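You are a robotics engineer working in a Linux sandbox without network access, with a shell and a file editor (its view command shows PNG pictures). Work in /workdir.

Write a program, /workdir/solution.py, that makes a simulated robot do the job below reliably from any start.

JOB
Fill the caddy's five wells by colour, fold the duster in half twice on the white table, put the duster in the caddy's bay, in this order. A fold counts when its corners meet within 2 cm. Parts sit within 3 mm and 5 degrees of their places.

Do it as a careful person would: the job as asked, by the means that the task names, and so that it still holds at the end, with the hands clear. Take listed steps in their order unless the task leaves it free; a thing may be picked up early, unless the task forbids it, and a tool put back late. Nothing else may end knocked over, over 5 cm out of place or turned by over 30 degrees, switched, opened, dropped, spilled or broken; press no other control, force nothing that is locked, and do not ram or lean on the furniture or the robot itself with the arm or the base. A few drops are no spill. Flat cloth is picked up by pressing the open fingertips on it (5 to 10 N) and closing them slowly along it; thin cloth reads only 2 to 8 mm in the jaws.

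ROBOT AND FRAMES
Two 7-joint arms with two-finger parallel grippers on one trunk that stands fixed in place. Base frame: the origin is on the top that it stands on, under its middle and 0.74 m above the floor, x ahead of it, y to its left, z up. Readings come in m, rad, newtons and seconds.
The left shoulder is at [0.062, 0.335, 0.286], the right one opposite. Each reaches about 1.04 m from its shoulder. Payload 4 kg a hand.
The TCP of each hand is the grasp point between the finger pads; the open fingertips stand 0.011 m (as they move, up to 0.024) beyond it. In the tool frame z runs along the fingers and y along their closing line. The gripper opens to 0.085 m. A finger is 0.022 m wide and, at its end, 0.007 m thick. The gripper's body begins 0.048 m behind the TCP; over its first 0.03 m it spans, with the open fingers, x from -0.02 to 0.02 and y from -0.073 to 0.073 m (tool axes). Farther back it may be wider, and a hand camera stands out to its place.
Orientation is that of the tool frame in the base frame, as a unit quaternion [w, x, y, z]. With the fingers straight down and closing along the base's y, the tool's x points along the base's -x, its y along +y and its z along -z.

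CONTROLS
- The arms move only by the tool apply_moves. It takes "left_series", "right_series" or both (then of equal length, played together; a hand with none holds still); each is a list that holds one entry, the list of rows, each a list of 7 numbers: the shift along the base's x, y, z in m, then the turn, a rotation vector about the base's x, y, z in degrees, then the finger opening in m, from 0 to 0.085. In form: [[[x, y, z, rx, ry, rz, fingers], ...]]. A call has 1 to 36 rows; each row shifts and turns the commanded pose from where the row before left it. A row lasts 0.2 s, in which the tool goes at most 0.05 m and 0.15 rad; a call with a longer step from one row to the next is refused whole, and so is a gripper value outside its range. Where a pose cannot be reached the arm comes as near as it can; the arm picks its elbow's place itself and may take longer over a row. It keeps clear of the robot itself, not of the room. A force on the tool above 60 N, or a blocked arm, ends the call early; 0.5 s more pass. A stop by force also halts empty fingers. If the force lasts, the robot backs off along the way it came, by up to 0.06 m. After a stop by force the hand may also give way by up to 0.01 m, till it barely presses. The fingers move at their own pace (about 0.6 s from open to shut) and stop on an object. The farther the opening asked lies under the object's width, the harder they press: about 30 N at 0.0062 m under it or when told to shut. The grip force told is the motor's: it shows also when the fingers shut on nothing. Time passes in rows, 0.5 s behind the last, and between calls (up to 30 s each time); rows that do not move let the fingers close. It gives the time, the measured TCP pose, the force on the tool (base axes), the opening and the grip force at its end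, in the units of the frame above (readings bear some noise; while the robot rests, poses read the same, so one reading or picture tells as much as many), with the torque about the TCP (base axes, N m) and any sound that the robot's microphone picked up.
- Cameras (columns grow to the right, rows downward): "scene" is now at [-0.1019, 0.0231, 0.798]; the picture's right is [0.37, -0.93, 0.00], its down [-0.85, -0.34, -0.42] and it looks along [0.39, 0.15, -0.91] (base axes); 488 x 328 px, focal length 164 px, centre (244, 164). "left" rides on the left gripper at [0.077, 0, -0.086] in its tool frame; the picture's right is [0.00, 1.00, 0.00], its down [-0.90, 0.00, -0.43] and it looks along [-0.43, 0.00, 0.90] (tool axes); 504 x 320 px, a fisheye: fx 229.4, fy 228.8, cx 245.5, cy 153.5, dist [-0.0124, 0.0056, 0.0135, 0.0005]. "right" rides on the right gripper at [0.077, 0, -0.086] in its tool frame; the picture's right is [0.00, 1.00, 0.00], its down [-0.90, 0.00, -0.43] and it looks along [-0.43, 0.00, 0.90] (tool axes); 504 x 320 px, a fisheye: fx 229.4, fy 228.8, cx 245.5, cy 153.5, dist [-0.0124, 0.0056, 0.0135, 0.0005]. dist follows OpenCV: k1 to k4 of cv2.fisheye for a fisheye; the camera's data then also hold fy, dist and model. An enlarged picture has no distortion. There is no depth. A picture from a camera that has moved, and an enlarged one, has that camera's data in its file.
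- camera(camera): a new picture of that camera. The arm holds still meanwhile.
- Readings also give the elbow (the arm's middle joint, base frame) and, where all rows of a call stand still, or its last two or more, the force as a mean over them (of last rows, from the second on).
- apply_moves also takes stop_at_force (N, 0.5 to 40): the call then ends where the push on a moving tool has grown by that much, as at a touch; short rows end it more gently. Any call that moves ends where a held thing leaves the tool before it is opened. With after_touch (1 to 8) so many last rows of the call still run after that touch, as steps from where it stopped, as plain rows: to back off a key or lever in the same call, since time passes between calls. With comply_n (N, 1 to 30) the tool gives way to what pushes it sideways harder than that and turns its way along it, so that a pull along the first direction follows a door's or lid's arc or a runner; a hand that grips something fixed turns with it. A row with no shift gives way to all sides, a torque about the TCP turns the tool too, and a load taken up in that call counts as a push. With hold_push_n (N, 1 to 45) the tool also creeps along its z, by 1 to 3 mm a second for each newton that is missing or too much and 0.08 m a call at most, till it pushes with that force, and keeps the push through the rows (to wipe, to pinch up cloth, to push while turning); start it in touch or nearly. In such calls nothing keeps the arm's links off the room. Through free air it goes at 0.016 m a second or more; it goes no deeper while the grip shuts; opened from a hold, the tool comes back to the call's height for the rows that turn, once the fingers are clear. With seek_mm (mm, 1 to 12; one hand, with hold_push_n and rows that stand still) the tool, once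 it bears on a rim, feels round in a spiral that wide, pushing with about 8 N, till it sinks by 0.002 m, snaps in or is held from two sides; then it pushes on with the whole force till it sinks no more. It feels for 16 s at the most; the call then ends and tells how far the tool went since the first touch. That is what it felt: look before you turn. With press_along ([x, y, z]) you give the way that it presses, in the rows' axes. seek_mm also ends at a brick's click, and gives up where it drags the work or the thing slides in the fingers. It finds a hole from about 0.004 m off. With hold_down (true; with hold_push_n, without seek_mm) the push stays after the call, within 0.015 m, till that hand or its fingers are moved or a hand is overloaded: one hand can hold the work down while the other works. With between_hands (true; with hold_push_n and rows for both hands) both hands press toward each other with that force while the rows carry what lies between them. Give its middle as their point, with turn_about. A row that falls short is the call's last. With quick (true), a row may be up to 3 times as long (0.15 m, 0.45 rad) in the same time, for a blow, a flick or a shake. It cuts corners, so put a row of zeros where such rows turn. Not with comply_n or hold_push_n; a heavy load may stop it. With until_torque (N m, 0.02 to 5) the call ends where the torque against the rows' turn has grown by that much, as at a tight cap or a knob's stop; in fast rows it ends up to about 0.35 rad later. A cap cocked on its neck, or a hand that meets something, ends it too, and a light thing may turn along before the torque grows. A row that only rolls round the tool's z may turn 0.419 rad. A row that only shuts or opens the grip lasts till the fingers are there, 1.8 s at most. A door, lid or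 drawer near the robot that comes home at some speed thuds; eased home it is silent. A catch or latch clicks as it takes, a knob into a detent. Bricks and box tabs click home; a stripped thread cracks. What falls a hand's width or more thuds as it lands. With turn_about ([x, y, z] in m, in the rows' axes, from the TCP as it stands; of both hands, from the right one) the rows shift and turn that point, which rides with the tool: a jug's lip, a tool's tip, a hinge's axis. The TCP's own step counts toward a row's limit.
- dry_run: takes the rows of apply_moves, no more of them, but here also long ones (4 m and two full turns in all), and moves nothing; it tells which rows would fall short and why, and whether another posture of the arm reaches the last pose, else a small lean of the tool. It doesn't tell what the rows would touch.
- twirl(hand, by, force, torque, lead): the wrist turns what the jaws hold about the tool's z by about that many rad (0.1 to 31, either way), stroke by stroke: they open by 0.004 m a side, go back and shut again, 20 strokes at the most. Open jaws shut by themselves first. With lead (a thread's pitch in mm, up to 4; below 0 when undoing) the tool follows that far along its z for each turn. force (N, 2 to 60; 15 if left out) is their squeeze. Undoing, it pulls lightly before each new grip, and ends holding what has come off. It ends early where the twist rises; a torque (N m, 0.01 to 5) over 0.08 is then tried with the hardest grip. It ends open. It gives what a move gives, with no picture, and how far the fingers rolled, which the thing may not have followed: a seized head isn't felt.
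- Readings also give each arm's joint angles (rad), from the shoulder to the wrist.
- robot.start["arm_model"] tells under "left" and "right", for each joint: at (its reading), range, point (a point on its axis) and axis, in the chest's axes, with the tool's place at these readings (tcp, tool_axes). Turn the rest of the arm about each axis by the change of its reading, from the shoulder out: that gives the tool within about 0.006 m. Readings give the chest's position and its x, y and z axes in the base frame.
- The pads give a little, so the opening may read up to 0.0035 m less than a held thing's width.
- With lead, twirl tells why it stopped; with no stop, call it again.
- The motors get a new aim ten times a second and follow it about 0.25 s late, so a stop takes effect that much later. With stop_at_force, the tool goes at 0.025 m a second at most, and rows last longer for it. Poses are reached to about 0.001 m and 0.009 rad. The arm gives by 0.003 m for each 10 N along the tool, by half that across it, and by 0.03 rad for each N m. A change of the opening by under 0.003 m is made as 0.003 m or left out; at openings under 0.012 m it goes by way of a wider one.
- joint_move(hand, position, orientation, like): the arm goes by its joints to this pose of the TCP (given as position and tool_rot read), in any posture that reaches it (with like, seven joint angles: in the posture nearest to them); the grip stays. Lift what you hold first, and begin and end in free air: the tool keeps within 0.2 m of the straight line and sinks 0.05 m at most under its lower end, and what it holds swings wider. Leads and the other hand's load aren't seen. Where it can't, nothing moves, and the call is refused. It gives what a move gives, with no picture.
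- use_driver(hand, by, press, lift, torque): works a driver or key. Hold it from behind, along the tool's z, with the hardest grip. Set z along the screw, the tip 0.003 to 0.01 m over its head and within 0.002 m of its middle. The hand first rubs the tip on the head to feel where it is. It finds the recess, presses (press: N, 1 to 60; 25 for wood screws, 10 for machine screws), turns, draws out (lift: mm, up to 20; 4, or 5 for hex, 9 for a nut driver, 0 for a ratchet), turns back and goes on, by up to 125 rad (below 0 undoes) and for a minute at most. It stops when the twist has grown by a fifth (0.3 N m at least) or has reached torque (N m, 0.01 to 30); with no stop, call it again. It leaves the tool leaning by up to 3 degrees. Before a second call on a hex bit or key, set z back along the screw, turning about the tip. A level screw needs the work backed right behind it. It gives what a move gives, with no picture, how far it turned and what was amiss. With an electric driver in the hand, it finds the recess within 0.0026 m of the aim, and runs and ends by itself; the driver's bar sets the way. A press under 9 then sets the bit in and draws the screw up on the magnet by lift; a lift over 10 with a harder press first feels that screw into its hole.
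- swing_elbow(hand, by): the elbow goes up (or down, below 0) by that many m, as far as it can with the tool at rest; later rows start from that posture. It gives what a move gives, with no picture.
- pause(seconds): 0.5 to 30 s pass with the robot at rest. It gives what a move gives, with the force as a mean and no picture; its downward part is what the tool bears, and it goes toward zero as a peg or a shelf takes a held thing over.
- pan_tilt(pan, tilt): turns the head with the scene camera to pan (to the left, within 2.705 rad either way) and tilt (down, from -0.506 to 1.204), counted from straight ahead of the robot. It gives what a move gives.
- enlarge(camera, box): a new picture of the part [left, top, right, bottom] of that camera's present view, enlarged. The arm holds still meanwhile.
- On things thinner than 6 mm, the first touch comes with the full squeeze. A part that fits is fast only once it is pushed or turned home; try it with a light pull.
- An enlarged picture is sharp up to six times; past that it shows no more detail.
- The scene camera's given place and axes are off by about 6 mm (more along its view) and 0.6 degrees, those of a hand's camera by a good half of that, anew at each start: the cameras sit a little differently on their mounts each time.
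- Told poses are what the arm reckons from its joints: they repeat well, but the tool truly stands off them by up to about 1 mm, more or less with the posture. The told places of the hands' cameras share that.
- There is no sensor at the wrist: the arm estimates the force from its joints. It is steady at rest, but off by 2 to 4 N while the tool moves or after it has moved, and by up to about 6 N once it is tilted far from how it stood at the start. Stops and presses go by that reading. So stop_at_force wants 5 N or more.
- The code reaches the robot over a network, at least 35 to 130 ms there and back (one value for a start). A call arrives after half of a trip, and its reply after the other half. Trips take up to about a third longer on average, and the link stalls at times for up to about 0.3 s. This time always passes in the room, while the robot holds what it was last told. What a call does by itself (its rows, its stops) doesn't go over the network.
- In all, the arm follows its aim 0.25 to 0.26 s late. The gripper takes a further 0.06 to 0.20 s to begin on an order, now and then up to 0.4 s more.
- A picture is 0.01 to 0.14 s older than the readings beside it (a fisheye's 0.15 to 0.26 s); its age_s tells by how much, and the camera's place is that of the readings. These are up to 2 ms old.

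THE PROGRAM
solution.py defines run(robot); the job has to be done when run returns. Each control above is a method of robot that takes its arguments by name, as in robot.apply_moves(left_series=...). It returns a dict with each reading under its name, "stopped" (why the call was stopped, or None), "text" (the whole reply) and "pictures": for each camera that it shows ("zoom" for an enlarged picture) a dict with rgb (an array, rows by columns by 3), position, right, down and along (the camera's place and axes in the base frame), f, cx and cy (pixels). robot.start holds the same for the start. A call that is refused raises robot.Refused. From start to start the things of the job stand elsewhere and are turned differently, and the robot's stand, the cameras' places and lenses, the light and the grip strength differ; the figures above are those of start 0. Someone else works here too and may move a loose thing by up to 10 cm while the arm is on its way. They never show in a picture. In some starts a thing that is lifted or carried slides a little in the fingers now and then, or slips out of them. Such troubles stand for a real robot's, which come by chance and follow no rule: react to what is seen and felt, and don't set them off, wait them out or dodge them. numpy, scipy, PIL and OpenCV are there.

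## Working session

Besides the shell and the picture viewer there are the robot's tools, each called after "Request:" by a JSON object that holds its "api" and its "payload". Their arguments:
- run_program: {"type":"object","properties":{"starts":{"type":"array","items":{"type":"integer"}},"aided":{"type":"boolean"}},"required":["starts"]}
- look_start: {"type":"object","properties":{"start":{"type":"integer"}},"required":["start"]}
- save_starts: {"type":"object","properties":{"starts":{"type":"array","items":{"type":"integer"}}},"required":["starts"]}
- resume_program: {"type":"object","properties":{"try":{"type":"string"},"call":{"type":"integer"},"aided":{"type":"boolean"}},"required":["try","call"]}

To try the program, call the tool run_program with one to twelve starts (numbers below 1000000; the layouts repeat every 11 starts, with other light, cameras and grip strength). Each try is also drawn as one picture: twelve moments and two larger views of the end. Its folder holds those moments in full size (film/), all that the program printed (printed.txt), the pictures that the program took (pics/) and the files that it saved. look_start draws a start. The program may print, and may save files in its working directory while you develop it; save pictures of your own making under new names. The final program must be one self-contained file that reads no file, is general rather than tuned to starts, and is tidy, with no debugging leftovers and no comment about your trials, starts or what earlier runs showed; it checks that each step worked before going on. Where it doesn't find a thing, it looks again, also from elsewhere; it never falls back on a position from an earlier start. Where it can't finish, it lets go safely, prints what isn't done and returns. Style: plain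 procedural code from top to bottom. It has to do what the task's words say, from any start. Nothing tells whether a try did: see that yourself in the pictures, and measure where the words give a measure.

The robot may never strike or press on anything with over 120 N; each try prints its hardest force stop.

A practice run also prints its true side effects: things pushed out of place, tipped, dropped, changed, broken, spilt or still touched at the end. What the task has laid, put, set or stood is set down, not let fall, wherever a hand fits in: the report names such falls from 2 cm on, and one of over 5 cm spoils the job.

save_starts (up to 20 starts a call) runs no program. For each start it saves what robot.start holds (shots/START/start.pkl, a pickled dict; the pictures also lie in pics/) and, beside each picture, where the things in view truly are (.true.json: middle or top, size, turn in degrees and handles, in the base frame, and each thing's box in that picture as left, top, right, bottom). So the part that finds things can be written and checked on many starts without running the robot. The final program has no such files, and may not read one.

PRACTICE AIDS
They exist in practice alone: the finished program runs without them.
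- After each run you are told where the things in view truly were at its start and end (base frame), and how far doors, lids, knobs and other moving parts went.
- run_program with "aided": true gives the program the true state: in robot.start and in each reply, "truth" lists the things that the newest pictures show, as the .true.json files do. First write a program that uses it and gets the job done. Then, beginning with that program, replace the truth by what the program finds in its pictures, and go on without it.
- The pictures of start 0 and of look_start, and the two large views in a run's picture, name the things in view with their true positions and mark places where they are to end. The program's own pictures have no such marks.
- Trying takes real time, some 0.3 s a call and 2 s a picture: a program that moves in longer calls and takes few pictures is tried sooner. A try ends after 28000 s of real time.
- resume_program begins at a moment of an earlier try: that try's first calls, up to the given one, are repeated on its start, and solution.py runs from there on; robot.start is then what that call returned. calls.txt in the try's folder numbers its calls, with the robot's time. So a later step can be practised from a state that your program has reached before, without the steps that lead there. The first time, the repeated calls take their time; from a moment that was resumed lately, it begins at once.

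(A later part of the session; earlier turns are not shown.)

```bash
cd /workdir; cat src/g_duster.py; cat dev/c2.py dev/c3.py dev/P.json dev/resume.py dev/states.txt
```

```text
# ---------------------------------------------------------------- seeing the duster

SIDE = 0.309
FINE = 0.001
PACE = 0.002  # from one point of a stretch of hem to the next


def left_of(way):
    return np.array([-way[1], way[0]])


def duster_patch(pic, places, z):
    """Which of the places belong to the largest orange patch on the table."""
    orange = (from_above(pic, colour_map(pic, "orange"), places, z) > 0.5) & (places[..., 0] < S["edge"] + 0.01)
    labels, count = ndimage.label(orange)
    if not count:
        return orange
    return ndimage.binary_fill_holes(labels == 1 + np.argmax(np.bincount(labels[orange])[1:]))


def map_duster(pic, spots, z):
    """What the picture shows round the spots, seen from above: places, the duster's patch and its shade."""
    low, high = spots.min(0) - 0.04, spots.max(0) + 0.04
    places = np.dstack(np.meshgrid(np.arange(low[0], high[0], FINE), np.arange(low[1], high[1], FINE), indexing="ij"))
    shade = np.log(from_above(pic, pic["balanced"][..., 1], places, z, 1.0) + 0.02).astype(np.float32)
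    seen = {"pic": pic, "places": places, "patch": duster_patch(pic, places, z), "shade": shade}
    return dict(seen, corners=find_corners(seen))


def see_duster(z=0.002):
    """Maps the duster with the head's camera, or with a hand's where that can't see it."""
    for hand, place in [("scene", None)] + [(h, (0.2, y)) for y in (0, 0.3, -0.3) for h in HANDS]:
        if hand == "scene" or view(hand, at(place, 0), 0.45, 10, (0, 40, -40)):
            wide = look(hand, [[x, y, 0] for x in (-0.15, 0.65) for y in (-0.6, 0.6)] if hand == "scene" else None)
            spots = MAP[duster_patch(wide, MAP, z)]
            if len(spots) > 50:
                close = look(hand, [around(spot, 0.03, z, z) for spot in spots[::5]])
                return map_duster(close, spots, z)
    raise Stuck("the duster was not found on the table")


def nudged(image, shift):
    """The map as seen shift (in cells) further on."""
    return cv2.warpAffine(image, np.array([[1, 0, -shift[1]], [0, 1, -shift[0]]], float), image.shape[::-1],
                          borderMode=cv2.BORDER_REPLICATE)


def along_line(image, way, first, last):
    """The map's mean from first to last cells along way."""
    steps = np.arange(first, last + 1, 2)
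    return sum(nudged(image, way * step) for step in steps) / len(steps)


def read_map(seen, image, spots):
    return ndimage.map_coordinates(image, np.moveaxis((spots - seen["places"][0, 0]) / FINE, -1, 0), order=1, mode="nearest")


def free_depth(seen, tip, inward):
    """How far in from a corner's tip the cloth lies smooth."""
    depths = np.arange(0.018, 0.08, 0.002)
    spots = tip + depths[:, None, None] * inward + np.linspace(-0.006, 0.006, 5)[:, None] * left_of(inward)
    shade = read_map(seen, ndimage.gaussian_filter(seen["shade"], 1.5), spots)
    rough = np.abs(shade - np.median(shade[:4])).max(1) > 0.2
    return depths[np.argmax(rough)] if rough.any() else depths[-1]


def find_corners(seen):
    """The duster's corners that show, where two dark hems end at a right angle, the clearest first."""
    shade, patch = ndimage.gaussian_filter(seen["shade"], 0.8), seen["patch"].astype(np.float32)
    turns = np.arange(0, 360, 10)
    arms = np.zeros((2, len(turns)) + patch.shape, np.float32)
    for k, turn in enumerate(turns):
        way = toward(turn)
        across = left_of(way) * 5.5
        inner, outer = nudged(shade, across) - shade, nudged(shade, -across) - shade
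        hem = np.clip(np.minimum(np.minimum(inner, outer + 0.08), 0.95 - inner) / 0.28, 0, 1) * patch * nudged(patch, across)
        for side, sign in enumerate((1, -1)):
            beyond = along_line(hem, sign * way, -15, -7)
            arms[side, (k + side * 18) % 36] = along_line(hem, sign * way, 7, 25) - 0.5 * beyond
    scores = np.array([np.minimum(arms[0], np.roll(arms[1], -spread, axis=0)) - 0.04 * abs(spread - 9) for spread in (8, 9, 10)])
    best = scores.max((0, 1))
    corners = []
    for i, j in np.argwhere((best == ndimage.maximum_filter(best, 21)) & (best > 0.45)):
        spread, k = np.unravel_index(np.argmax(scores[:, :, i, j]), scores.shape[:2])
        inward = toward(turns[k] + 40 + 5 * spread)
        tip = seen["places"][i, j] - 0.0035 * inward
        outside = np.round([i, j] + 11 * toward(heading(inward) + np.array([-110, 110, 180])).T).astype(int)
        bare = 1 - patch[tuple(np.clip(outside, 0, np.array(patch.shape) - 1).T)].mean()
        if all(np.linalg.norm(tip - corner["tip"]) > 0.01 for corner in corners):
            corners.append({"tip": tip, "inward": inward, "clear": best[i, j], "bare": bare, "depth": free_depth(seen, tip, inward)})
    return sorted(corners, key=lambda corner: -corner["clear"])


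def outline_of(seen):
    """The points of the duster's outline, the way into the cloth at each, and which lie on the dark hem."""
    contours, _ = cv2.findContours(seen["patch"].astype(np.uint8), cv2.RETR_EXTERNAL, cv2.CHAIN_APPROX_NONE)
    outline = seen["places"][0, 0] + max(contours, key=len)[:, 0, ::-1] * FINE
    inward = toward(heading((np.roll(outline, -8, axis=0) - np.roll(outline, 8, axis=0)).T) + 90).T
    shades = [read_map(seen, seen["shade"], outline + depth * inward) for depth in (0.002, 0.01)]
    return outline, inward, ndimage.median_filter(shades[1] - shades[0], 9, mode="wrap") > 0.22


def hem_runs(seen):
    """The unbroken stretches of hem on the duster's outline, anticlockwise: points, ways along, and how far in it lies smooth."""
    outline = ndimage.gaussian_filter1d(outline_of(seen)[0], 2, axis=0, mode="wrap")
    length = np.append(0, np.cumsum(np.linalg.norm(np.diff(outline, axis=0), axis=1)))
    points = np.array([np.interp(np.arange(0, length[-1], PACE), length, column) for column in outline.T]).T
    ways = toward(heading((np.roll(points, -3, axis=0) - np.roll(points, 3, axis=0)).T)).T
    spots = points + np.arange(72)[:, None, None] * FINE * left_of(ways.T).T
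    shade = read_map(seen, ndimage.gaussian_filter(seen["shade"], 0.6), spots)
    step = (shade[5:11] - shade[1:7] - np.abs(shade[9:15] - shade[5:11])).max(0)
    crossed = np.median(np.abs(np.roll(shade, 1, axis=1) - np.roll(shade, -1, axis=1))[8:16], axis=0) > 0.14
    bent = np.sum(np.roll(ways, 7, axis=0) * np.roll(ways, -7, axis=0), axis=1) < 0.62
    good = ndimage.median_filter(step > 0.17, 11, mode="wrap") & ~crossed & ~bent
    rough = (np.abs(shade[12:] - shade[9:-3]) > 0.16) | (read_map(seen, seen["patch"] * 1.0, spots[12:]) < 0.5)
    free = (10 + np.where(rough.any(0), rough.argmax(0), len(rough))) * FINE
    order = np.roll(np.arange(len(good)), -np.argmin(good))
    labels, count = ndimage.label(good[order])
    runs = [order[labels == k + 1] for k in range(count)]
    return [{"points": points[run], "ways": ways[run], "free": free[run]} for run in runs if len(run) > 20]


def four_corners(seen, hemmed=False):
    """Where the sides of a four-sided patch meet, anticlockwise: the tip and the ways to the next and the last corner.

    With hemmed, only the hem counts as a side. A corner whose sides don't show is None.
    """
    outline, inward, hem = outline_of(seen)
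    box = cv2.boxPoints(cv2.minAreaRect((outline * 1000).astype(np.float32))).astype(float) / 1000
    box = box[np.argsort(heading((box - box.mean(0)).T))]
    corners = []
    for k, rough in enumerate(box):
        sides, lines = [box[k - 3] - rough, box[k - 1] - rough], []
        for side, across in (sides, sides[::-1]):
            along, off = (outline - rough) @ unit(side), (outline - rough) @ unit(across)
            near = (along > 0.025) & (along < 0.48 * np.linalg.norm(side)) & (off < 0.045) & (inward @ unit(across) > 0.9)
            points = outline[near & (hem | (not hemmed))]
            if len(points) > 0.14 * np.linalg.norm(side) / FINE:
                fit = cv2.fitLine((points * 1000).astype(np.float32), cv2.DIST_HUBER, 0, 0.01, 0.01).ravel().astype(float)
                lines.append((fit[:2] * np.sign(fit[:2] @ side), fit[2:] / 1000))
        if len(lines) < 2 or abs(lines[0][0] @ lines[1][0]) > 0.4:
            corners.append(None)
            continue
        tip = np.linalg.solve([left_of(way) for way, _ in lines], [left_of(way) @ point for way, point in lines])
        corners.append({"tip": tip, "ways": [way for way, _ in lines]})
    return corners


def judged(seen, tip, inward):
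    """The corner that belongs at tip, with how it lies: flat, rough, or hidden under the cloth."""
    near = [(np.linalg.norm(corner["tip"] - tip), corner["clear"], corner["inward"] @ inward) for corner in seen["corners"]]
    outline, _, hem = outline_of(seen)
    apart = np.linalg.norm(outline - tip, axis=1)
    if any(off < 0.012 and clear > 0.9 and square_on > 0.9 for off, clear, square_on in near):
        lies = "flat"
    elif (any(off < 0.09 and clear > 0.8 or off < 0.007 for off, clear, _ in near)
          or hem[apart < apart.min() + 0.012].mean() > 0.8):
        lies = "rough"
    else:
        lies = "hidden"
    return {"tip": tip, "inward": inward, "lies": lies}


def sheet_corners(seen):
    """The judged corners of a duster that lies nearly open, as far as their hems show."""
    corners = four_corners(seen, hemmed=True) if share_open(seen) > 0.85 else []
    return [judged(seen, corner["tip"], unit(sum(corner["ways"]))) for corner in corners if corner]


def edge_middles(seen):
    """For each edge of a duster that lies nearly flat, its middle and the way in from there, or None.

    The middle is measured from each corner from which the hem runs smooth, with no second layer near.
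    """
    outline, inward, hem = outline_of(seen)
    corners, middles = four_corners(seen, hemmed=True), []
    shade, steps = ndimage.gaussian_filter(seen["shade"], 2), np.arange(0.075, 0.246, 0.004)
    for k in range(4):
        marks = []
        for corner, side in ((corners[k], 0), (corners[k - 3], 1)):
            if corner is not None:
                way = corner["ways"][side]
                spots, across = corner["tip"] + steps[:, None] * way, left_of(way) * (1 - 2 * side)
                half = spots[steps < 0.19]
                if (read_map(seen, seen["patch"] * 1.0, spots + 0.02 * across).min() > 0.5
                        and np.linalg.norm(half[:, None] - outline[hem], axis=2).min(1).max() < 0.009
                        and np.ptp(read_map(seen, shade, half + 0.018 * across)) < 0.3):
                    marks.append(corner["tip"] + SIDE / 2 * way)
        if not marks or np.linalg.norm(marks[0] - marks[-1]) > 0.018:
            middles.append(None)
            continue
        near = np.argsort(np.linalg.norm(outline - np.mean(marks, axis=0), axis=1))[:30]
        middles.append({"spot": outline[near].mean(0), "inward": unit(inward[near].mean(0)), "marks": len(marks)})
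    return middles


def creases_of(seen):
    """The pairs of facing edge middles by which the duster can be folded, the surest first."""
    middles = edge_middles(seen)
    pairs = [(a, b) for a, b in zip(middles, middles[2:])
             if a and b and 0.28 < np.linalg.norm(a["spot"] - b["spot"]) < 0.32 and a["inward"] @ b["inward"] < -0.95]
    return sorted(pairs, key=lambda pair: abs(pair[0]["inward"][0]) - pair[0]["marks"] - pair[1]["marks"])


def sides_of(corners):
    return np.linalg.norm(np.roll(corners, -1, axis=0) - corners, axis=1)


def share_open(seen):
    return seen["patch"].sum() * (FINE / SIDE) ** 2


def unmoved(seen):
    """Whether the head's camera shows no cloth beside the place where the duster was seen."""
    if seen["pic"]["camera"] != "scene":
        return True
    spots = seen["places"][seen["patch"]][::400]
    places = square(spots.mean(0), 0.33, 0.002)
    pic = look("scene", [around(spot, 0.07) for spot in spots])
    now, before = (from_above(p, colour_map(p, "orange"), places, 0.002) > 0.5 for p in (pic, seen["pic"]))
    value = from_above(pic, pic["hsv"][..., 2], places, 0.002)
    now &= value > 0.5 * np.median(value[before])
    new = now & ~ndimage.binary_dilation(before, iterations=2) & (places[..., 0] < S["edge"] - 0.005)
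    new &= ndimage.binary_propagation(now & before, mask=now)
    trace("unmoved", new.sum(), now.sum())
    return new.sum() < 60


def folded_corners(seen, way):
    """The corners of the folded duster, anticlockwise, first the two of the side that faces way; None if it isn't four-sided."""
    corners = four_corners(seen)
    if None in corners:
        return None
    tips = np.array([corner["tip"] for corner in corners])
    return np.roll(tips, -np.argmax((tips + np.roll(tips, -1, axis=0)) @ way), axis=0)



def brief(tag, camera="scene"):
    pic = look(camera, [[x, y, 0] for x in (0.1, 0.5) for y in (-0.25, 0.25)] if camera == "scene" else None)
    _T["k"] = _T.get("k", 0) + 1
    cv2.imwrite("s%02d_%s.png" % (_T["k"], tag), pic["rgb"][:, :, ::-1])
    c = np.array(_T["truth"]["duster"]["own_corners"]); d = np.linalg.norm(c[:, None] - c, axis=2)
    trace("shot", _T["k"], tag, (c * 1000).round().astype(int).tolist(), np.sort(d[np.triu_indices(4, 1)] * 1000).round().astype(int).tolist(), [width(h) for h in HANDS])
def close_on(grips, push, steps=7):
    shares = [1, 1, *np.linspace(1, 0.25, steps), 0]
    play({hand: np.array([changed(S["aim"][hand], opening=pose[6] * share) for share in shares]) for hand, pose in grips.items()}, hold_push_n=push, press_along=[0, 0, -1])
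    if any(S["aim"][hand][6] > 0 for hand in grips) or S["now"]["stopped"]:
        play({hand: np.array([changed(S["aim"][hand], opening=o) for o in (min(width(hand), 0.015), 0)]) for hand in grips}, hold_push_n=push, press_along=[0, 0, -1])
    rest()
    trace("pinched", [(hand, round(float(measured(hand)[2]), 4), width(hand)) for hand in grips])
def experiment():
    import json
    P = json.load(open("/workdir/dev/P.json")); trace(P)
    S["heap"] = np.zeros((0, 4))
    seen = see_duster(0.005)
    corners = neat(seen, toward(P.get("way", 180)), 1)
    plan = plan_second_fold(corners)
    A = next(iter(plan["grips"])); B = other(A)
    middle = (corners[0] + corners[1]) / 2; far = (corners[2] + corners[3]) / 2
    out = unit(middle - far)
    pa = wound(A, make_pose(middle - 0.0055 * out, 0.027, heading(out), 10, opening=P["wa"]))
    pb = wound(B, make_pose(far, 0.027, heading(-out), 7, opening=P["wb"]))
    pb = changed(pb, far + P["inset"] * out - fingertips(pb))
    touch({A: pa, B: pb}, None)
    if P["mode"] == "both":
        close_on({A: pa, B: pb}, P["push"])
    elif P["mode"] == "seed":
        close_on({A: pa}, 7)
        move(A, changed(S["aim"][A], z=P["seed"]), step=0.01)
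        brief("seeded", B)
        close_on({B: pb}, P["push"])
    up = {A: changed(S["aim"][A], z=0.08), B: changed(S["aim"][B], z=0.08 - (P["wb"] - P["wa"]) / 2)}
    move_together(up, step=0.01); rest()
    brief("up", B)
    if width(B) < 0.003: return
    grips = spanned(up, np.linalg.norm(fingertips(up[A]) - fingertips(up[B])) + P.get("span", 0))
    way = plan["way"] * P.get("sign", 1); end = at(np.array([0.31, 0.0]) + 0.075 * way, 0)
    stop = lambda back, z, tilt: carried(grips, end + at(back * way, z), 0, way, tilt, 0)
    move_together(carried(grips, at((up[A][:2] + up[B][:2]) / 2, 0.195), 0, way, 0, 0), stop(*P["from"]), step=0.025); rest(1.0)
    brief("hang", B)
    if "quick" in P:
        stops = [stop(*s) for s in P["quick"]]
        play({h: np.array([s[h] for s in stops]) for h in HANDS}, quick=True); brief("quick")
    for s in P["stops"]:
        move_together(stop(*s), step=P.get("step", 0.018)); brief("lay")
    let_go(*HANDS); brief("free")
    move_together(stop(-0.1, 0.2, 10), step=0.04)
    park(*HANDS)
    see_duster(0.008)
def experiment():
    import json
    P = json.load(open("/workdir/dev/P.json")); trace(P)
    S["heap"] = np.zeros((0, 4))
    for rnd in P["rounds"]:
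        c = true_corners() if "duster" in _T["truth"] else None
        if c is None: brief("start"); c = true_corners()
        specs = []
        for k, (outer, opening) in zip(P["ks"], rnd["pinch"]):
            inward = toward(P["inward"][k]); tip = c[k, :2] - inward * (0.018 - np.sqrt(max(0.018 ** 2 - min(c[k, 2], 0.018) ** 2, 0))) * 0.7
            specs.append((tip + (outer + opening / 2) * inward, heading(inward), opening))
        grips = min(pinch_choices(*specs, slack=0), key=lambda g: sum(abs(p[3] - bearing(h, p)) + 300 * abs(p[1] - S["shoulder"][h][1]) for h, p in g.items()))
        touch(grips, None)
        ins = {h: toward(s[1]) for h, s in zip(grips, specs)}
        shares = [1, 1, *np.linspace(1, rnd.get("to", 0.0), 6)]
        play({h: np.array([changed(S["aim"][h], ins[h] * p[6] / 2 * (1 - s), opening=p[6] * s) for s in shares]) for h, p in grips.items()}, hold_push_n=rnd["push"], press_along=[0, 0, -1])
        rest(); trace([(h, width(h)) for h in grips]); brief("pinched", list(grips)[0]); brief("pinched", list(grips)[1])
        if rnd.get("lift"):
            move_together({h: changed(S["aim"][h], z=rnd["lift"]) for h in grips}, step=0.01); rest(); brief("lifted", list(grips)[0]); brief("lifted", list(grips)[1])
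            move_together({h: changed(S["aim"][h], z=0.032) for h in grips}, step=0.01)
        spread_fingers({h: -ins[h] * rnd["open"] / 2 for h in grips}, rnd["open"], rnd.get("push2", 7))
        rest(); brief("after", list(grips)[0]); brief("after", list(grips)[1])
{"ks":[0,1],"inward":[135,-135],"rounds":[{"pinch":[[0.019,0.042],[0.004,0.032]],"push":6,"open":0.055},{"pinch":[[0.004,0.032],[0.019,0.042]],"push":6,"open":0.055}]}

# ---- practice only: go on from a saved state
def restore(robot):
    import glob, pickle
    for f in ["/workdir/runs/" + r for r in open("/workdir/dev/states.txt").read().split()]:
        try: d = pickle.load(open(f, "rb"))
        except Exception: continue
        n = d.get("now")
        if n and abs(n["time_s"] - robot.start["time_s"]) < 4 and all(np.allclose(n[h + "_position"], robot.start[h + "_position"], atol=0.002) for h in HANDS):
            S.clear(); S.update(d); S["robot"] = robot; S["now"] = robot.start
            _T["n"] = d["calls"]; trace("restored", f)
            return
    raise RuntimeError("no state at %s" % robot.start["time_s"])
def run(robot):
    restore(robot)
    try:
        experiment()
    except Stuck as trouble:
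        print("Not done:", trouble)
def true_corners():
    return np.array(_T["truth"]["duster"]["own_corners"])
def shot(tag, camera="scene", points=None):
    if points is None and camera == "scene": points = [[x, y, 0] for x in (0.03, 0.5) for y in (-0.33, 0.33)]
    pic = look(camera, points)
    _T["k"] = _T.get("k", 0) + 1
    cv2.imwrite("s%02d_%s.png" % (_T["k"], tag), pic["rgb"][:, :, ::-1])
    t = _T["truth"].get("duster", {})
    trace("shot", _T["k"], tag, t.get("own_corners"), t.get("lies_open"), t.get("top_z"))
    import pickle
    pickle.dump((tag, {k: v for k, v in pic.items() if k not in ("hsv", "balanced")}, t, S["white"].get(camera)), open("s%02d.pk" % _T["k"], "wb"))
    return pic
def adopt(robot, f):
    import pickle
    d = pickle.load(open("/workdir/runs/" + f + "/end.pkl", "rb"))
    S.clear(); S.update(d); S["robot"] = robot; S["now"] = robot.start
    rest()
    for h in HANDS:
        S["aim"][h] = make_pose((0, 0), 0, 0, opening=S["now"][h + "_width"] if S["now"][h + "_width"] > 0.012 and S["now"][h + "_grip_force"] < 5 else 0.0); resync(h)
def run(robot):
    names = open("/workdir/dev/states.txt").read().split()
    if names[0] == "adopt": adopt(robot, names[1])
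    else: restore(robot)
    try:
        experiment()
    except Stuck as trouble:
        print("Not done:", trouble)
067_start1/at410.pkl
```

```bash
cd /workdir; cat src/f_wells.py
```

```text
# ---------------------------------------------------------------- filling the wells

# Leans of the tool at which a part can be stood on the table, and those that only let it be moved.
STANDING_LEANS = (35, 45, 20, 0, -20, -35, -55, -65, -75)
LYING_LEANS = (90, 75, 60, 105, 120, -90, -105, -120)
HOVER = 0.13  # at this height the fingertips pass over every part


def over_well(part, lean, z):
    """The pose over the part's well: the jaws close across the row, the wrist is on its empty end."""
    row = S["wells"]["blue"] - S["wells"]["purple"]
    return wound(S["near"], make_pose(S["wells"][part["colour"]], z, heading(row), lean, opening=0.0))


def lean_for(part):
    """The least lean at which the arm gets down to the part's well with room to spare."""
    for lean in (12, 18, 24, 30, 35, 40):
        poses = [over_well(part, lean, z) for z in (part["grip"], 0.12)]
        if posture(S["near"], poses)[2].min() > 0.06:
            return lean
    raise Stuck(f"the {part['colour']} well is out of reach")


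def tilt_toward(axis, yaw):
    return np.degrees(np.arctan2(axis[:2] @ toward(yaw), axis[2]))


def grip_pose(hand, part, foot, axis, yaw, lean):
    """The pose that grips the part; on a fallen one, the fingertips stay just off the ground."""
    place = foot + axis * part["grip"]
    if not upright(axis):
        tips = 0.0235 * np.cos(np.radians(lean)) + 0.011 * abs(np.sin(np.radians(lean)))
        place = place - 0.01 * axis + at(toward(yaw) * 0.01 * np.sin(np.radians(lean)), tips + 0.003 - part["radius"])
    opening = 2 * part["radius"] + (0.024 if upright(axis) else 0.016)
    return wound(hand, make_pose(place, place[2], yaw, lean, opening=opening))


def grips(hand, part, foot, axis, leans):
    """Poses that grip the part so that it is upright at one of the tool's leans, the clearest first."""
    outward = heading(foot[:2] - S["shoulder"][hand][:2])
    yaws = outward + np.arange(-150, 151, 15) if upright(axis) else heading(axis) + np.array([0, 180])
    things = obstacles(but=part["colour"], duster=False)
    ways = []
    for yaw, (rank, lean) in itertools.product(yaws, enumerate(leans)):
        lean += tilt_toward(axis, yaw)
        if -58 < lean < 41:
            pose = grip_pose(hand, part, foot, axis, yaw, lean)
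            path = np.array([changed(pose, (0, 0, dz)) for dz in (0, 0.04, 0.08, 0.11)])
            if posture(hand, path)[2].min() > 0.03:
                gap = min(gap_to_things(path, things), gap_to_robot(hand, path).min())
                turning = abs(pose[3] - S["aim"][hand][3]) + abs(wrap(yaw - outward)) + 25 * rank
                if gap > 0.002 and gap_to_table(path) > 0.008:
                    ways.append((min(gap, gap_to_things(path, S["heap"]) + 0.01, 0.03) - turning * 2e-5, pose))
    return [pose for _, pose in sorted(ways, key=lambda way: -way[0])]


def holds(hand, part):
    return -0.005 < width(hand) - 2 * part["radius"] < 0.003


def held_at(hand, pose=None):
    """Foot and axis of the part in the jaws, as the hand stands or would stand at pose."""
    pose = measured(hand) if pose is None else pose
    return pose[:3] + axes_of(pose) @ S["held"][0], axes_of(pose) @ S["held"][1]


def look_closely(hand, part):
    """Measures the part anew from where the hand stands; tells how far it is off, or None if it's gone."""
    colour = part["colour"]
    foot, axis = S["loose"][colour]
    middle = foot + axis * middle_of(part)
    pic = look(hand, around(middle, 0.045 if upright(axis) else 0.06, 0, part["height"]))
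    if upright(axis):
        score, foot, axis = find_part(pic, part, foot, 0.05)
    else:
        tilt = np.degrees(np.arccos(axis[2]))
        u, score = climb(lambda u: overlap(pic, part, *placed(part, at(u, middle[2]), u[2], tilt)),
                         [*middle[:2], heading(axis)], [0.003, 0.003, 4])
        foot, axis = placed(part, at(u, middle[2]), u[2], tilt)
    trace("close", colour, score, foot, axis)
    if score > 0.62:
        S["loose"][colour] = foot, axis
        return np.linalg.norm(foot + axis * middle_of(part) - middle)
    score, foot, axis = find_part(look(hand), part, middle, 0.25)
    trace("wide", colour, score, foot, axis)
    if score > 0.35:
        S["loose"][colour] = foot, axis
    else:
        S["ruled out"].append(middle[:2])
        del S["loose"][colour]
    return None


def take(hand, part, poses):
    """Looks at the part from close by and grips it in one of the poses; tells whether the jaws hold it."""
    colour = part["colour"]
    was_upright = upright(S["loose"][colour][1])
    pose = next((pose for pose in poses[:4] if travel(hand, changed(pose, z=HOVER), least=HOVER)), None)
    if pose is None:
        return False
    rest()
    note_parts(look(hand), pose, 0.25, but=colour)
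    off = look_closely(hand, part)
    if off is None or off > 0.025 or upright(S["loose"][colour][1]) != was_upright:
        return False
    foot, axis = S["loose"][colour]
    yaw = pose[3] if was_upright else pose[3] + wrap(2 * (heading(axis) - pose[3])) / 2
    pose = grip_pose(hand, part, foot, axis, yaw, pose[4])
    above = changed(pose, z=HOVER)
    if gap_to_things(np.linspace(above, pose, 5), obstacles(but=colour, duster=False)) < 0:
        return False
    S["aim"][hand] = measured(hand)
    down = move(hand, above, changed(pose, z=part["height"] + 0.03)) and move(hand, pose, pose, stop_at_force=12)
    rest()
    if down and was_upright:
        pic = look(hand, around(foot, 0.03, 0, part["height"]))
        xy, score = climb(lambda u: overlap(pic, part, at(u, foot[2]), UP), foot[:2], [0.002, 0.002])
        trace("between", score, xy - foot[:2])
        down = score > 0.5 and np.linalg.norm(xy - foot[:2]) < 0.005
    if down:
        move(hand, changed(pose, opening=2 * part["radius"] + 0.004), changed(pose, opening=0.0))
        rest()
    trace("grip", down, width(hand), measured(hand)[:3] - pose[:3])
    if not (down and holds(hand, part)):
        grip(hand, pose[6])
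        move(hand, changed(S["aim"][hand], z=above[2]))
        return False
    axes = measured_axes(hand)
    S["held"] = axes.T @ (foot - S["now"][hand + "_position"]) * [1, 0, 1], unit(axes.T @ axis * [1, 0, 1])
    del S["loose"][colour]
    S["ruled out"].clear()
    return True


def lowest_hang(part):
    """How far under the TCP the part's foot may slide before the jaws lose it."""
    return max(top for top, radius, _, _ in part["shape"] if radius > 850 * part["radius"]) / 1000 + 0.005


def lost(hand, part):
    """Tells whether the part has left the jaws, and if so looks where it has come to rest."""
    if holds(hand, part):
        return False
    trace("slipped", part["colour"], measured(hand))
    now = S["aim"][hand]
    move(hand, changed(now, opening=0.06), changed(now, z=max(now[2], 0.16), opening=0.06))
    rest(1.5)
    note_parts(look(hand), now, 0.3)
    return True


def refit_held(hand, part):
    """Measures how the part has slid and turned in the jaws; tells whether it still sits well."""
    foot, axis = held_at(hand)
    now, axes = measured(hand), measured_axes(hand)
    pic = look(hand, np.concatenate([around(p, 0.03, p[2], p[2]) for p in (foot - 0.04 * axis, foot + part["height"] * axis)]))

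    def moved(u):
        turn = Rotation.from_rotvec(axes[:, 1] * np.radians(u[1])).as_matrix()
        return now[:3] + turn @ (foot - axis * u[0] - now[:3]), turn @ axis

    def match(u):
        return overlap(pic, part, *moved(u)) - 0.002 * abs(u[1])

    slides = np.arange(0, 0.045, 0.005)
    u, score = climb(match, max(itertools.product(slides, range(-30, 31, 10)), key=match), [0.002, 3])
    v, straight = climb(lambda v: match([v[0], 0]), [max(slides, key=lambda slide: match([slide, 0]))], [0.002])
    trace("held", u, score, v, straight)
    if abs(u[1]) < 4 or score < straight + 0.08:
        u = [v[0], 0]
    foot, axis = moved(u)
    S["held"] = axes.T @ (foot - now[:3]), axes.T @ axis
    return u[1] == 0 and u[0] < 0.016


def carry(hand, part, goal):
    """Takes the part in the jaws to goal, low and slowly; tells whether it is still there."""
    hang, now = lowest_hang(part), S["aim"][hand]
    move(hand, changed(now, z=max(now[2] + 0.02, hang + 0.012)), step=0.02)
    for _ in range(2):
        if holds(hand, part) and travel(hand, goal, load=hang, least=hang + 0.012, step=0.025):
            break
    rest()
    if lost(hand, part):
        return False
    if np.abs(S["aim"][hand] - goal)[:3].max() > 0.02:
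        raise Stuck(f"there is no clear way for the {part['name']}")
    return True


def draw_from_wall(part):
    """Rolls a part that lies against a wall of the caddy away from it, between open fingers just over the wall."""
    hand = S["near"]
    foot, axis = S["loose"][part["colour"]]
    middle, inward = foot + axis * middle_of(part), toward(heading(axis) + 90)
    inward = inward * np.sign(inward @ (bay_frame()[0] - middle[:2])) * (1 if ground(middle) else -1)
    for lean, turn in itertools.product((0, 15, -15, 30, -30), (0, 180)):
        pose = grip_pose(hand, part, foot, axis, heading(axis) + turn, lean)
        pose[2] += WELL_TOP - ground(middle) - 0.0015
        path = np.array([changed(pose, z=HOVER), pose, changed(pose, inward * 0.05)])
        if fits(hand, path, S["tall"]) and travel(hand, path[0], least=HOVER):
            if move(hand, changed(pose, (0, 0, 0.02))) and move(hand, pose, stop_at_force=8):
                move(hand, path[2], step=0.004, stop_at_force=15)
            rest(1.0)
            move(hand, changed(S["aim"][hand], z=HOVER))
            return True
    return False


def release(hand, part):
    grip(hand, 2 * part["radius"] + 0.014)
    move(hand, changed(S["aim"][hand], z=max(S["aim"][hand][2], part["height"] + 0.05)))


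def free_spots(near):
    """Places on the open table, the roomiest and nearest first."""
    spots = np.array(list(itertools.product(np.arange(0.16, S["edge"] - 0.1, 0.04), np.arange(-0.24, 0.25, 0.04))))
    things = obstacles()
    room = (np.linalg.norm(spots[:, None] - things[:, :2], axis=2) - things[:, 2]).min(1)
    cost = np.linalg.norm(spots - near[:2], axis=1) - 5 * np.minimum(room, 0.08)
    return [spots[k] for k in np.argsort(cost) if room[k] > 0.035]


def choose_grip(part, foot, axis):
    """The hand and poses that bring the part furthest: to its well, else upright, else to another place."""
    hands = (S["near"], other(S["near"]))
    options = [("well", hands[0], [lean_for(part)])] if upright(axis) else []
    options += [(aim, hand, leans) for aim, leans in (("stand", STANDING_LEANS), ("lay", LYING_LEANS)) for hand in hands]
    for aim, hand, leans in options:
        poses = grips(hand, part, foot, axis, leans)
        if poses:
            return aim, hand, poses
    return None, None, []


def set_aside(hand, part, stand):
    """Sets the part in the jaws down on the open table, upright or flat, where it is better to take."""
    now = measured(hand)
    tilt = tilt_toward(held_at(hand)[1], now[3])
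    lean = now[4] - tilt + (0 if stand else 90 * np.sign(tilt))
    things = obstacles()
    for spot, turn in itertools.product(free_spots(now), sorted(range(-150, 151, 30), key=abs)):
        pose = wound(hand, make_pose(spot, 0, heading(spot - S["shoulder"][hand][:2]) + turn, lean, opening=0.0))
        foot, axis = held_at(hand, pose)
        pose[:3] += at(spot, 0 if stand else part["radius"]) - foot
        foot, axis = held_at(hand, pose)
        path = np.array([changed(pose, (0, 0, dz), opening=0.06) for dz in (0, 0.05, 0.1)])
        next_leans = [lean_for(part)] if stand else STANDING_LEANS
        if fits(hand, path, things) and gap_to_table(path) > 0.008 and grips(S["near"], part, foot, axis, next_leans):
            break
    else:
        raise Stuck(f"there is no room to set the {part['name']} down")
    if carry(hand, part, changed(pose, z=max(pose[2] + 0.03, lowest_hang(part) + 0.015))):
        refit_held(hand, part)
        pose[4] -= np.clip(tilt_toward(held_at(hand)[1], pose[3]), -25, 25) if stand else 0
        foot, axis = held_at(hand, pose)
        pose[2] += (0 if stand else part["radius"]) - foot[2]
        foot, axis = held_at(hand, pose)
        move(hand, changed(pose, z=max(pose[2] + 0.012, S["aim"][hand][2])), changed(pose, (0, 0, 0.012)), step=0.02)
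        move(hand, changed(pose, (0, 0, -0.01)), step=0.003, stop_at_force=6)
        release(hand, part)
        S["loose"][part["colour"]] = foot, axis


def match_in_well(pic, part, well, z=WELL_FLOOR):
    wall = part["radius"] * 1000 + 4.5
    sunk = dict(part, shape=((18, wall, wall, LABEL),) + tuple(row for row in part["shape"] if row[0] > 18))
    return overlap(pic, sunk, at(well, z), UP)


def seated(part):
    """Whether the near hand's camera shows the part standing on its well's floor."""
    well = S["wells"][part["colour"]]
    pic = look(S["near"], around(well, 0.04, 0, part["height"] + 0.02))
    down, perched = (match_in_well(pic, part, well, z) for z in (WELL_FLOOR, WELL_FLOOR + 0.012))
    trace("seated", down, perched)
    return down > max(perched, 0.55) or down > max(perched + 0.12, 0.45)


def found_in_well(part):
    """Looks from the side whether a part that is missing stands in its well."""
    if not view(S["near"], at(S["wells"][part["colour"]], 0.03), 0.25, 35, (0, 30, -30, 60, -60)):
        return False
    refind_wells(look(S["near"]))
    return seated(part)


def follow_caddy(pic):
    """Measures anew where the filled caddy stands, by the parts in its wells; tells whether they showed."""
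    wells = np.array([S["wells"][part["colour"]] for part in PARTS])
    middle = wells.mean(0)

    def moved(u):
        return middle + u[:2] + turned(wells - middle, u[2])

    def match(u):
        return np.mean(sorted(match_in_well(pic, part, well) for part, well in zip(PARTS, moved(u)))[2:])

    starts = [np.zeros(3)]
    if match(starts[0]) > 0.55:
        trace("caddy stays", match(starts[0]))
        return True
    for part, well in zip(PARTS, wells):
        _, _, stats, centres = cv2.connectedComponentsWithStats((colour_map(pic, part["colour"]) > 0.5).astype(np.uint8))
        for index in 1 + np.argsort(-stats[1:, cv2.CC_STAT_AREA])[:2]:
            xy = on_level(pic, centres[index], middle_of(part))[:2]
            starts += [np.append(xy - middle - turned(well - middle, turn), turn) for turn in range(-30, 31, 5)]
    u, score = climb(match, max(starts, key=match), [0.003, 0.003, 1.5])
    trace("caddy", match(starts[0]), u, score)
    if score > 0.55:
        S["wells"] = {part["colour"]: well for part, well in zip(PARTS, moved(u))}
    return score > 0.55


def follow_well(part):
    """Measures the part's well from over it and moves the others with it; tells whether it was where expected."""
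    hand, well = S["near"], S["wells"][part["colour"]]
    xy, score = find_well(look(hand, around(well, 0.035, 0, WELL_TOP)), part, well, 0.012)
    trace("well", score, xy, xy - well)
    if score > 0.25:
        S["wells"] = {colour: place + xy - well for colour, place in S["wells"].items()}
        return True
    move(hand, changed(S["aim"][hand], z=0.22), step=0.025)
    rest()
    refind_wells(look(hand))
    return False


def put_in_well(part):
    """Carries the part in the jaws to its well and sets it in."""
    hand, colour = S["near"], part["colour"]
    lean = measured(hand)[4] - tilt_toward(held_at(hand)[1], measured(hand)[3])
    for _ in range(3):
        if not carry(hand, part, over_well(part, lean, lowest_hang(part) + WELL_TOP + 0.025)):
            return
        ready = follow_well(part)
        if ready:
            break
    if not (refit_held(hand, part) and ready):
        set_aside(hand, part, True)
        return
    well = S["wells"][colour]
    S["aim"][hand] = measured(hand)
    above = changed(S["aim"][hand], at(well, WELL_TOP + 0.012) - held_at(hand)[0])
    move(hand, above, above, step=0.02)
    if lost(hand, part):
        return
    for _ in range(3):
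        off = well - held_at(hand)[0][:2]
        trace("above", off)
        if np.linalg.norm(off) < 0.0004:
            break
        move(hand, changed(S["aim"][hand], (*off * 0.8, -0.002)))
    move(hand, changed(S["aim"][hand], (0, 0, WELL_FLOOR - held_at(hand)[0][2])), step=0.003, stop_at_force=7)
    trace("down", held_at(hand)[0] - at(well, 0), S["now"]["stopped"], S["now"][hand + "_force"])
    for search in ({}, {"seek_mm": 4}):
        if held_at(hand)[0][2] > 0.014 and holds(hand, part):
            play({hand: np.array([S["aim"][hand]] * 3)}, hold_push_n=8, press_along=[0, 0, -1], **search)
            trace("push", search, held_at(hand)[0] - at(well, 0), S["now"]["text"][-200:])
    if held_at(hand)[0][2] > 0.017 and holds(hand, part):
        set_aside(hand, part, True)
        return
    well = held_at(hand)[0][:2]
    release(hand, part)
    rest()
    S["wells"][colour] = well
    if seated(part):
        S["filled"].add(colour)
    else:
        S["loose"][colour] = placed(part, at(well, 0.04), 0, 30)


def fill_wells():
    for part in PARTS:
        colour = part["colour"]
        for attempt in range(14):
            if attempt and colour not in S["loose"] and found_in_well(part):
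                S["filled"].add(colour)
                break
            if colour not in S["loose"]:
                survey([part])
            if colour not in S["loose"]:
                S["ruled out"].clear()
                continue
            if not upright(S["loose"][colour][1]) and not study_fallen(part):
                del S["loose"][colour]
                continue
            aim, hand, poses = choose_grip(part, *S["loose"][colour])
            trace("plan", colour, aim, hand)
            if aim is None:
                if not draw_from_wall(part):
                    raise Stuck(f"the {part['name']} can't be gripped where it is")
                continue
            park(other(hand))
            if take(hand, part, poses):
                if aim == "well":
                    put_in_well(part)
                else:
                    set_aside(hand, part, aim == "stand")
            if colour in S["filled"]:
                survey([])
                break
        else:
            raise Stuck(f"the {part['name']} did not get into its well")
```

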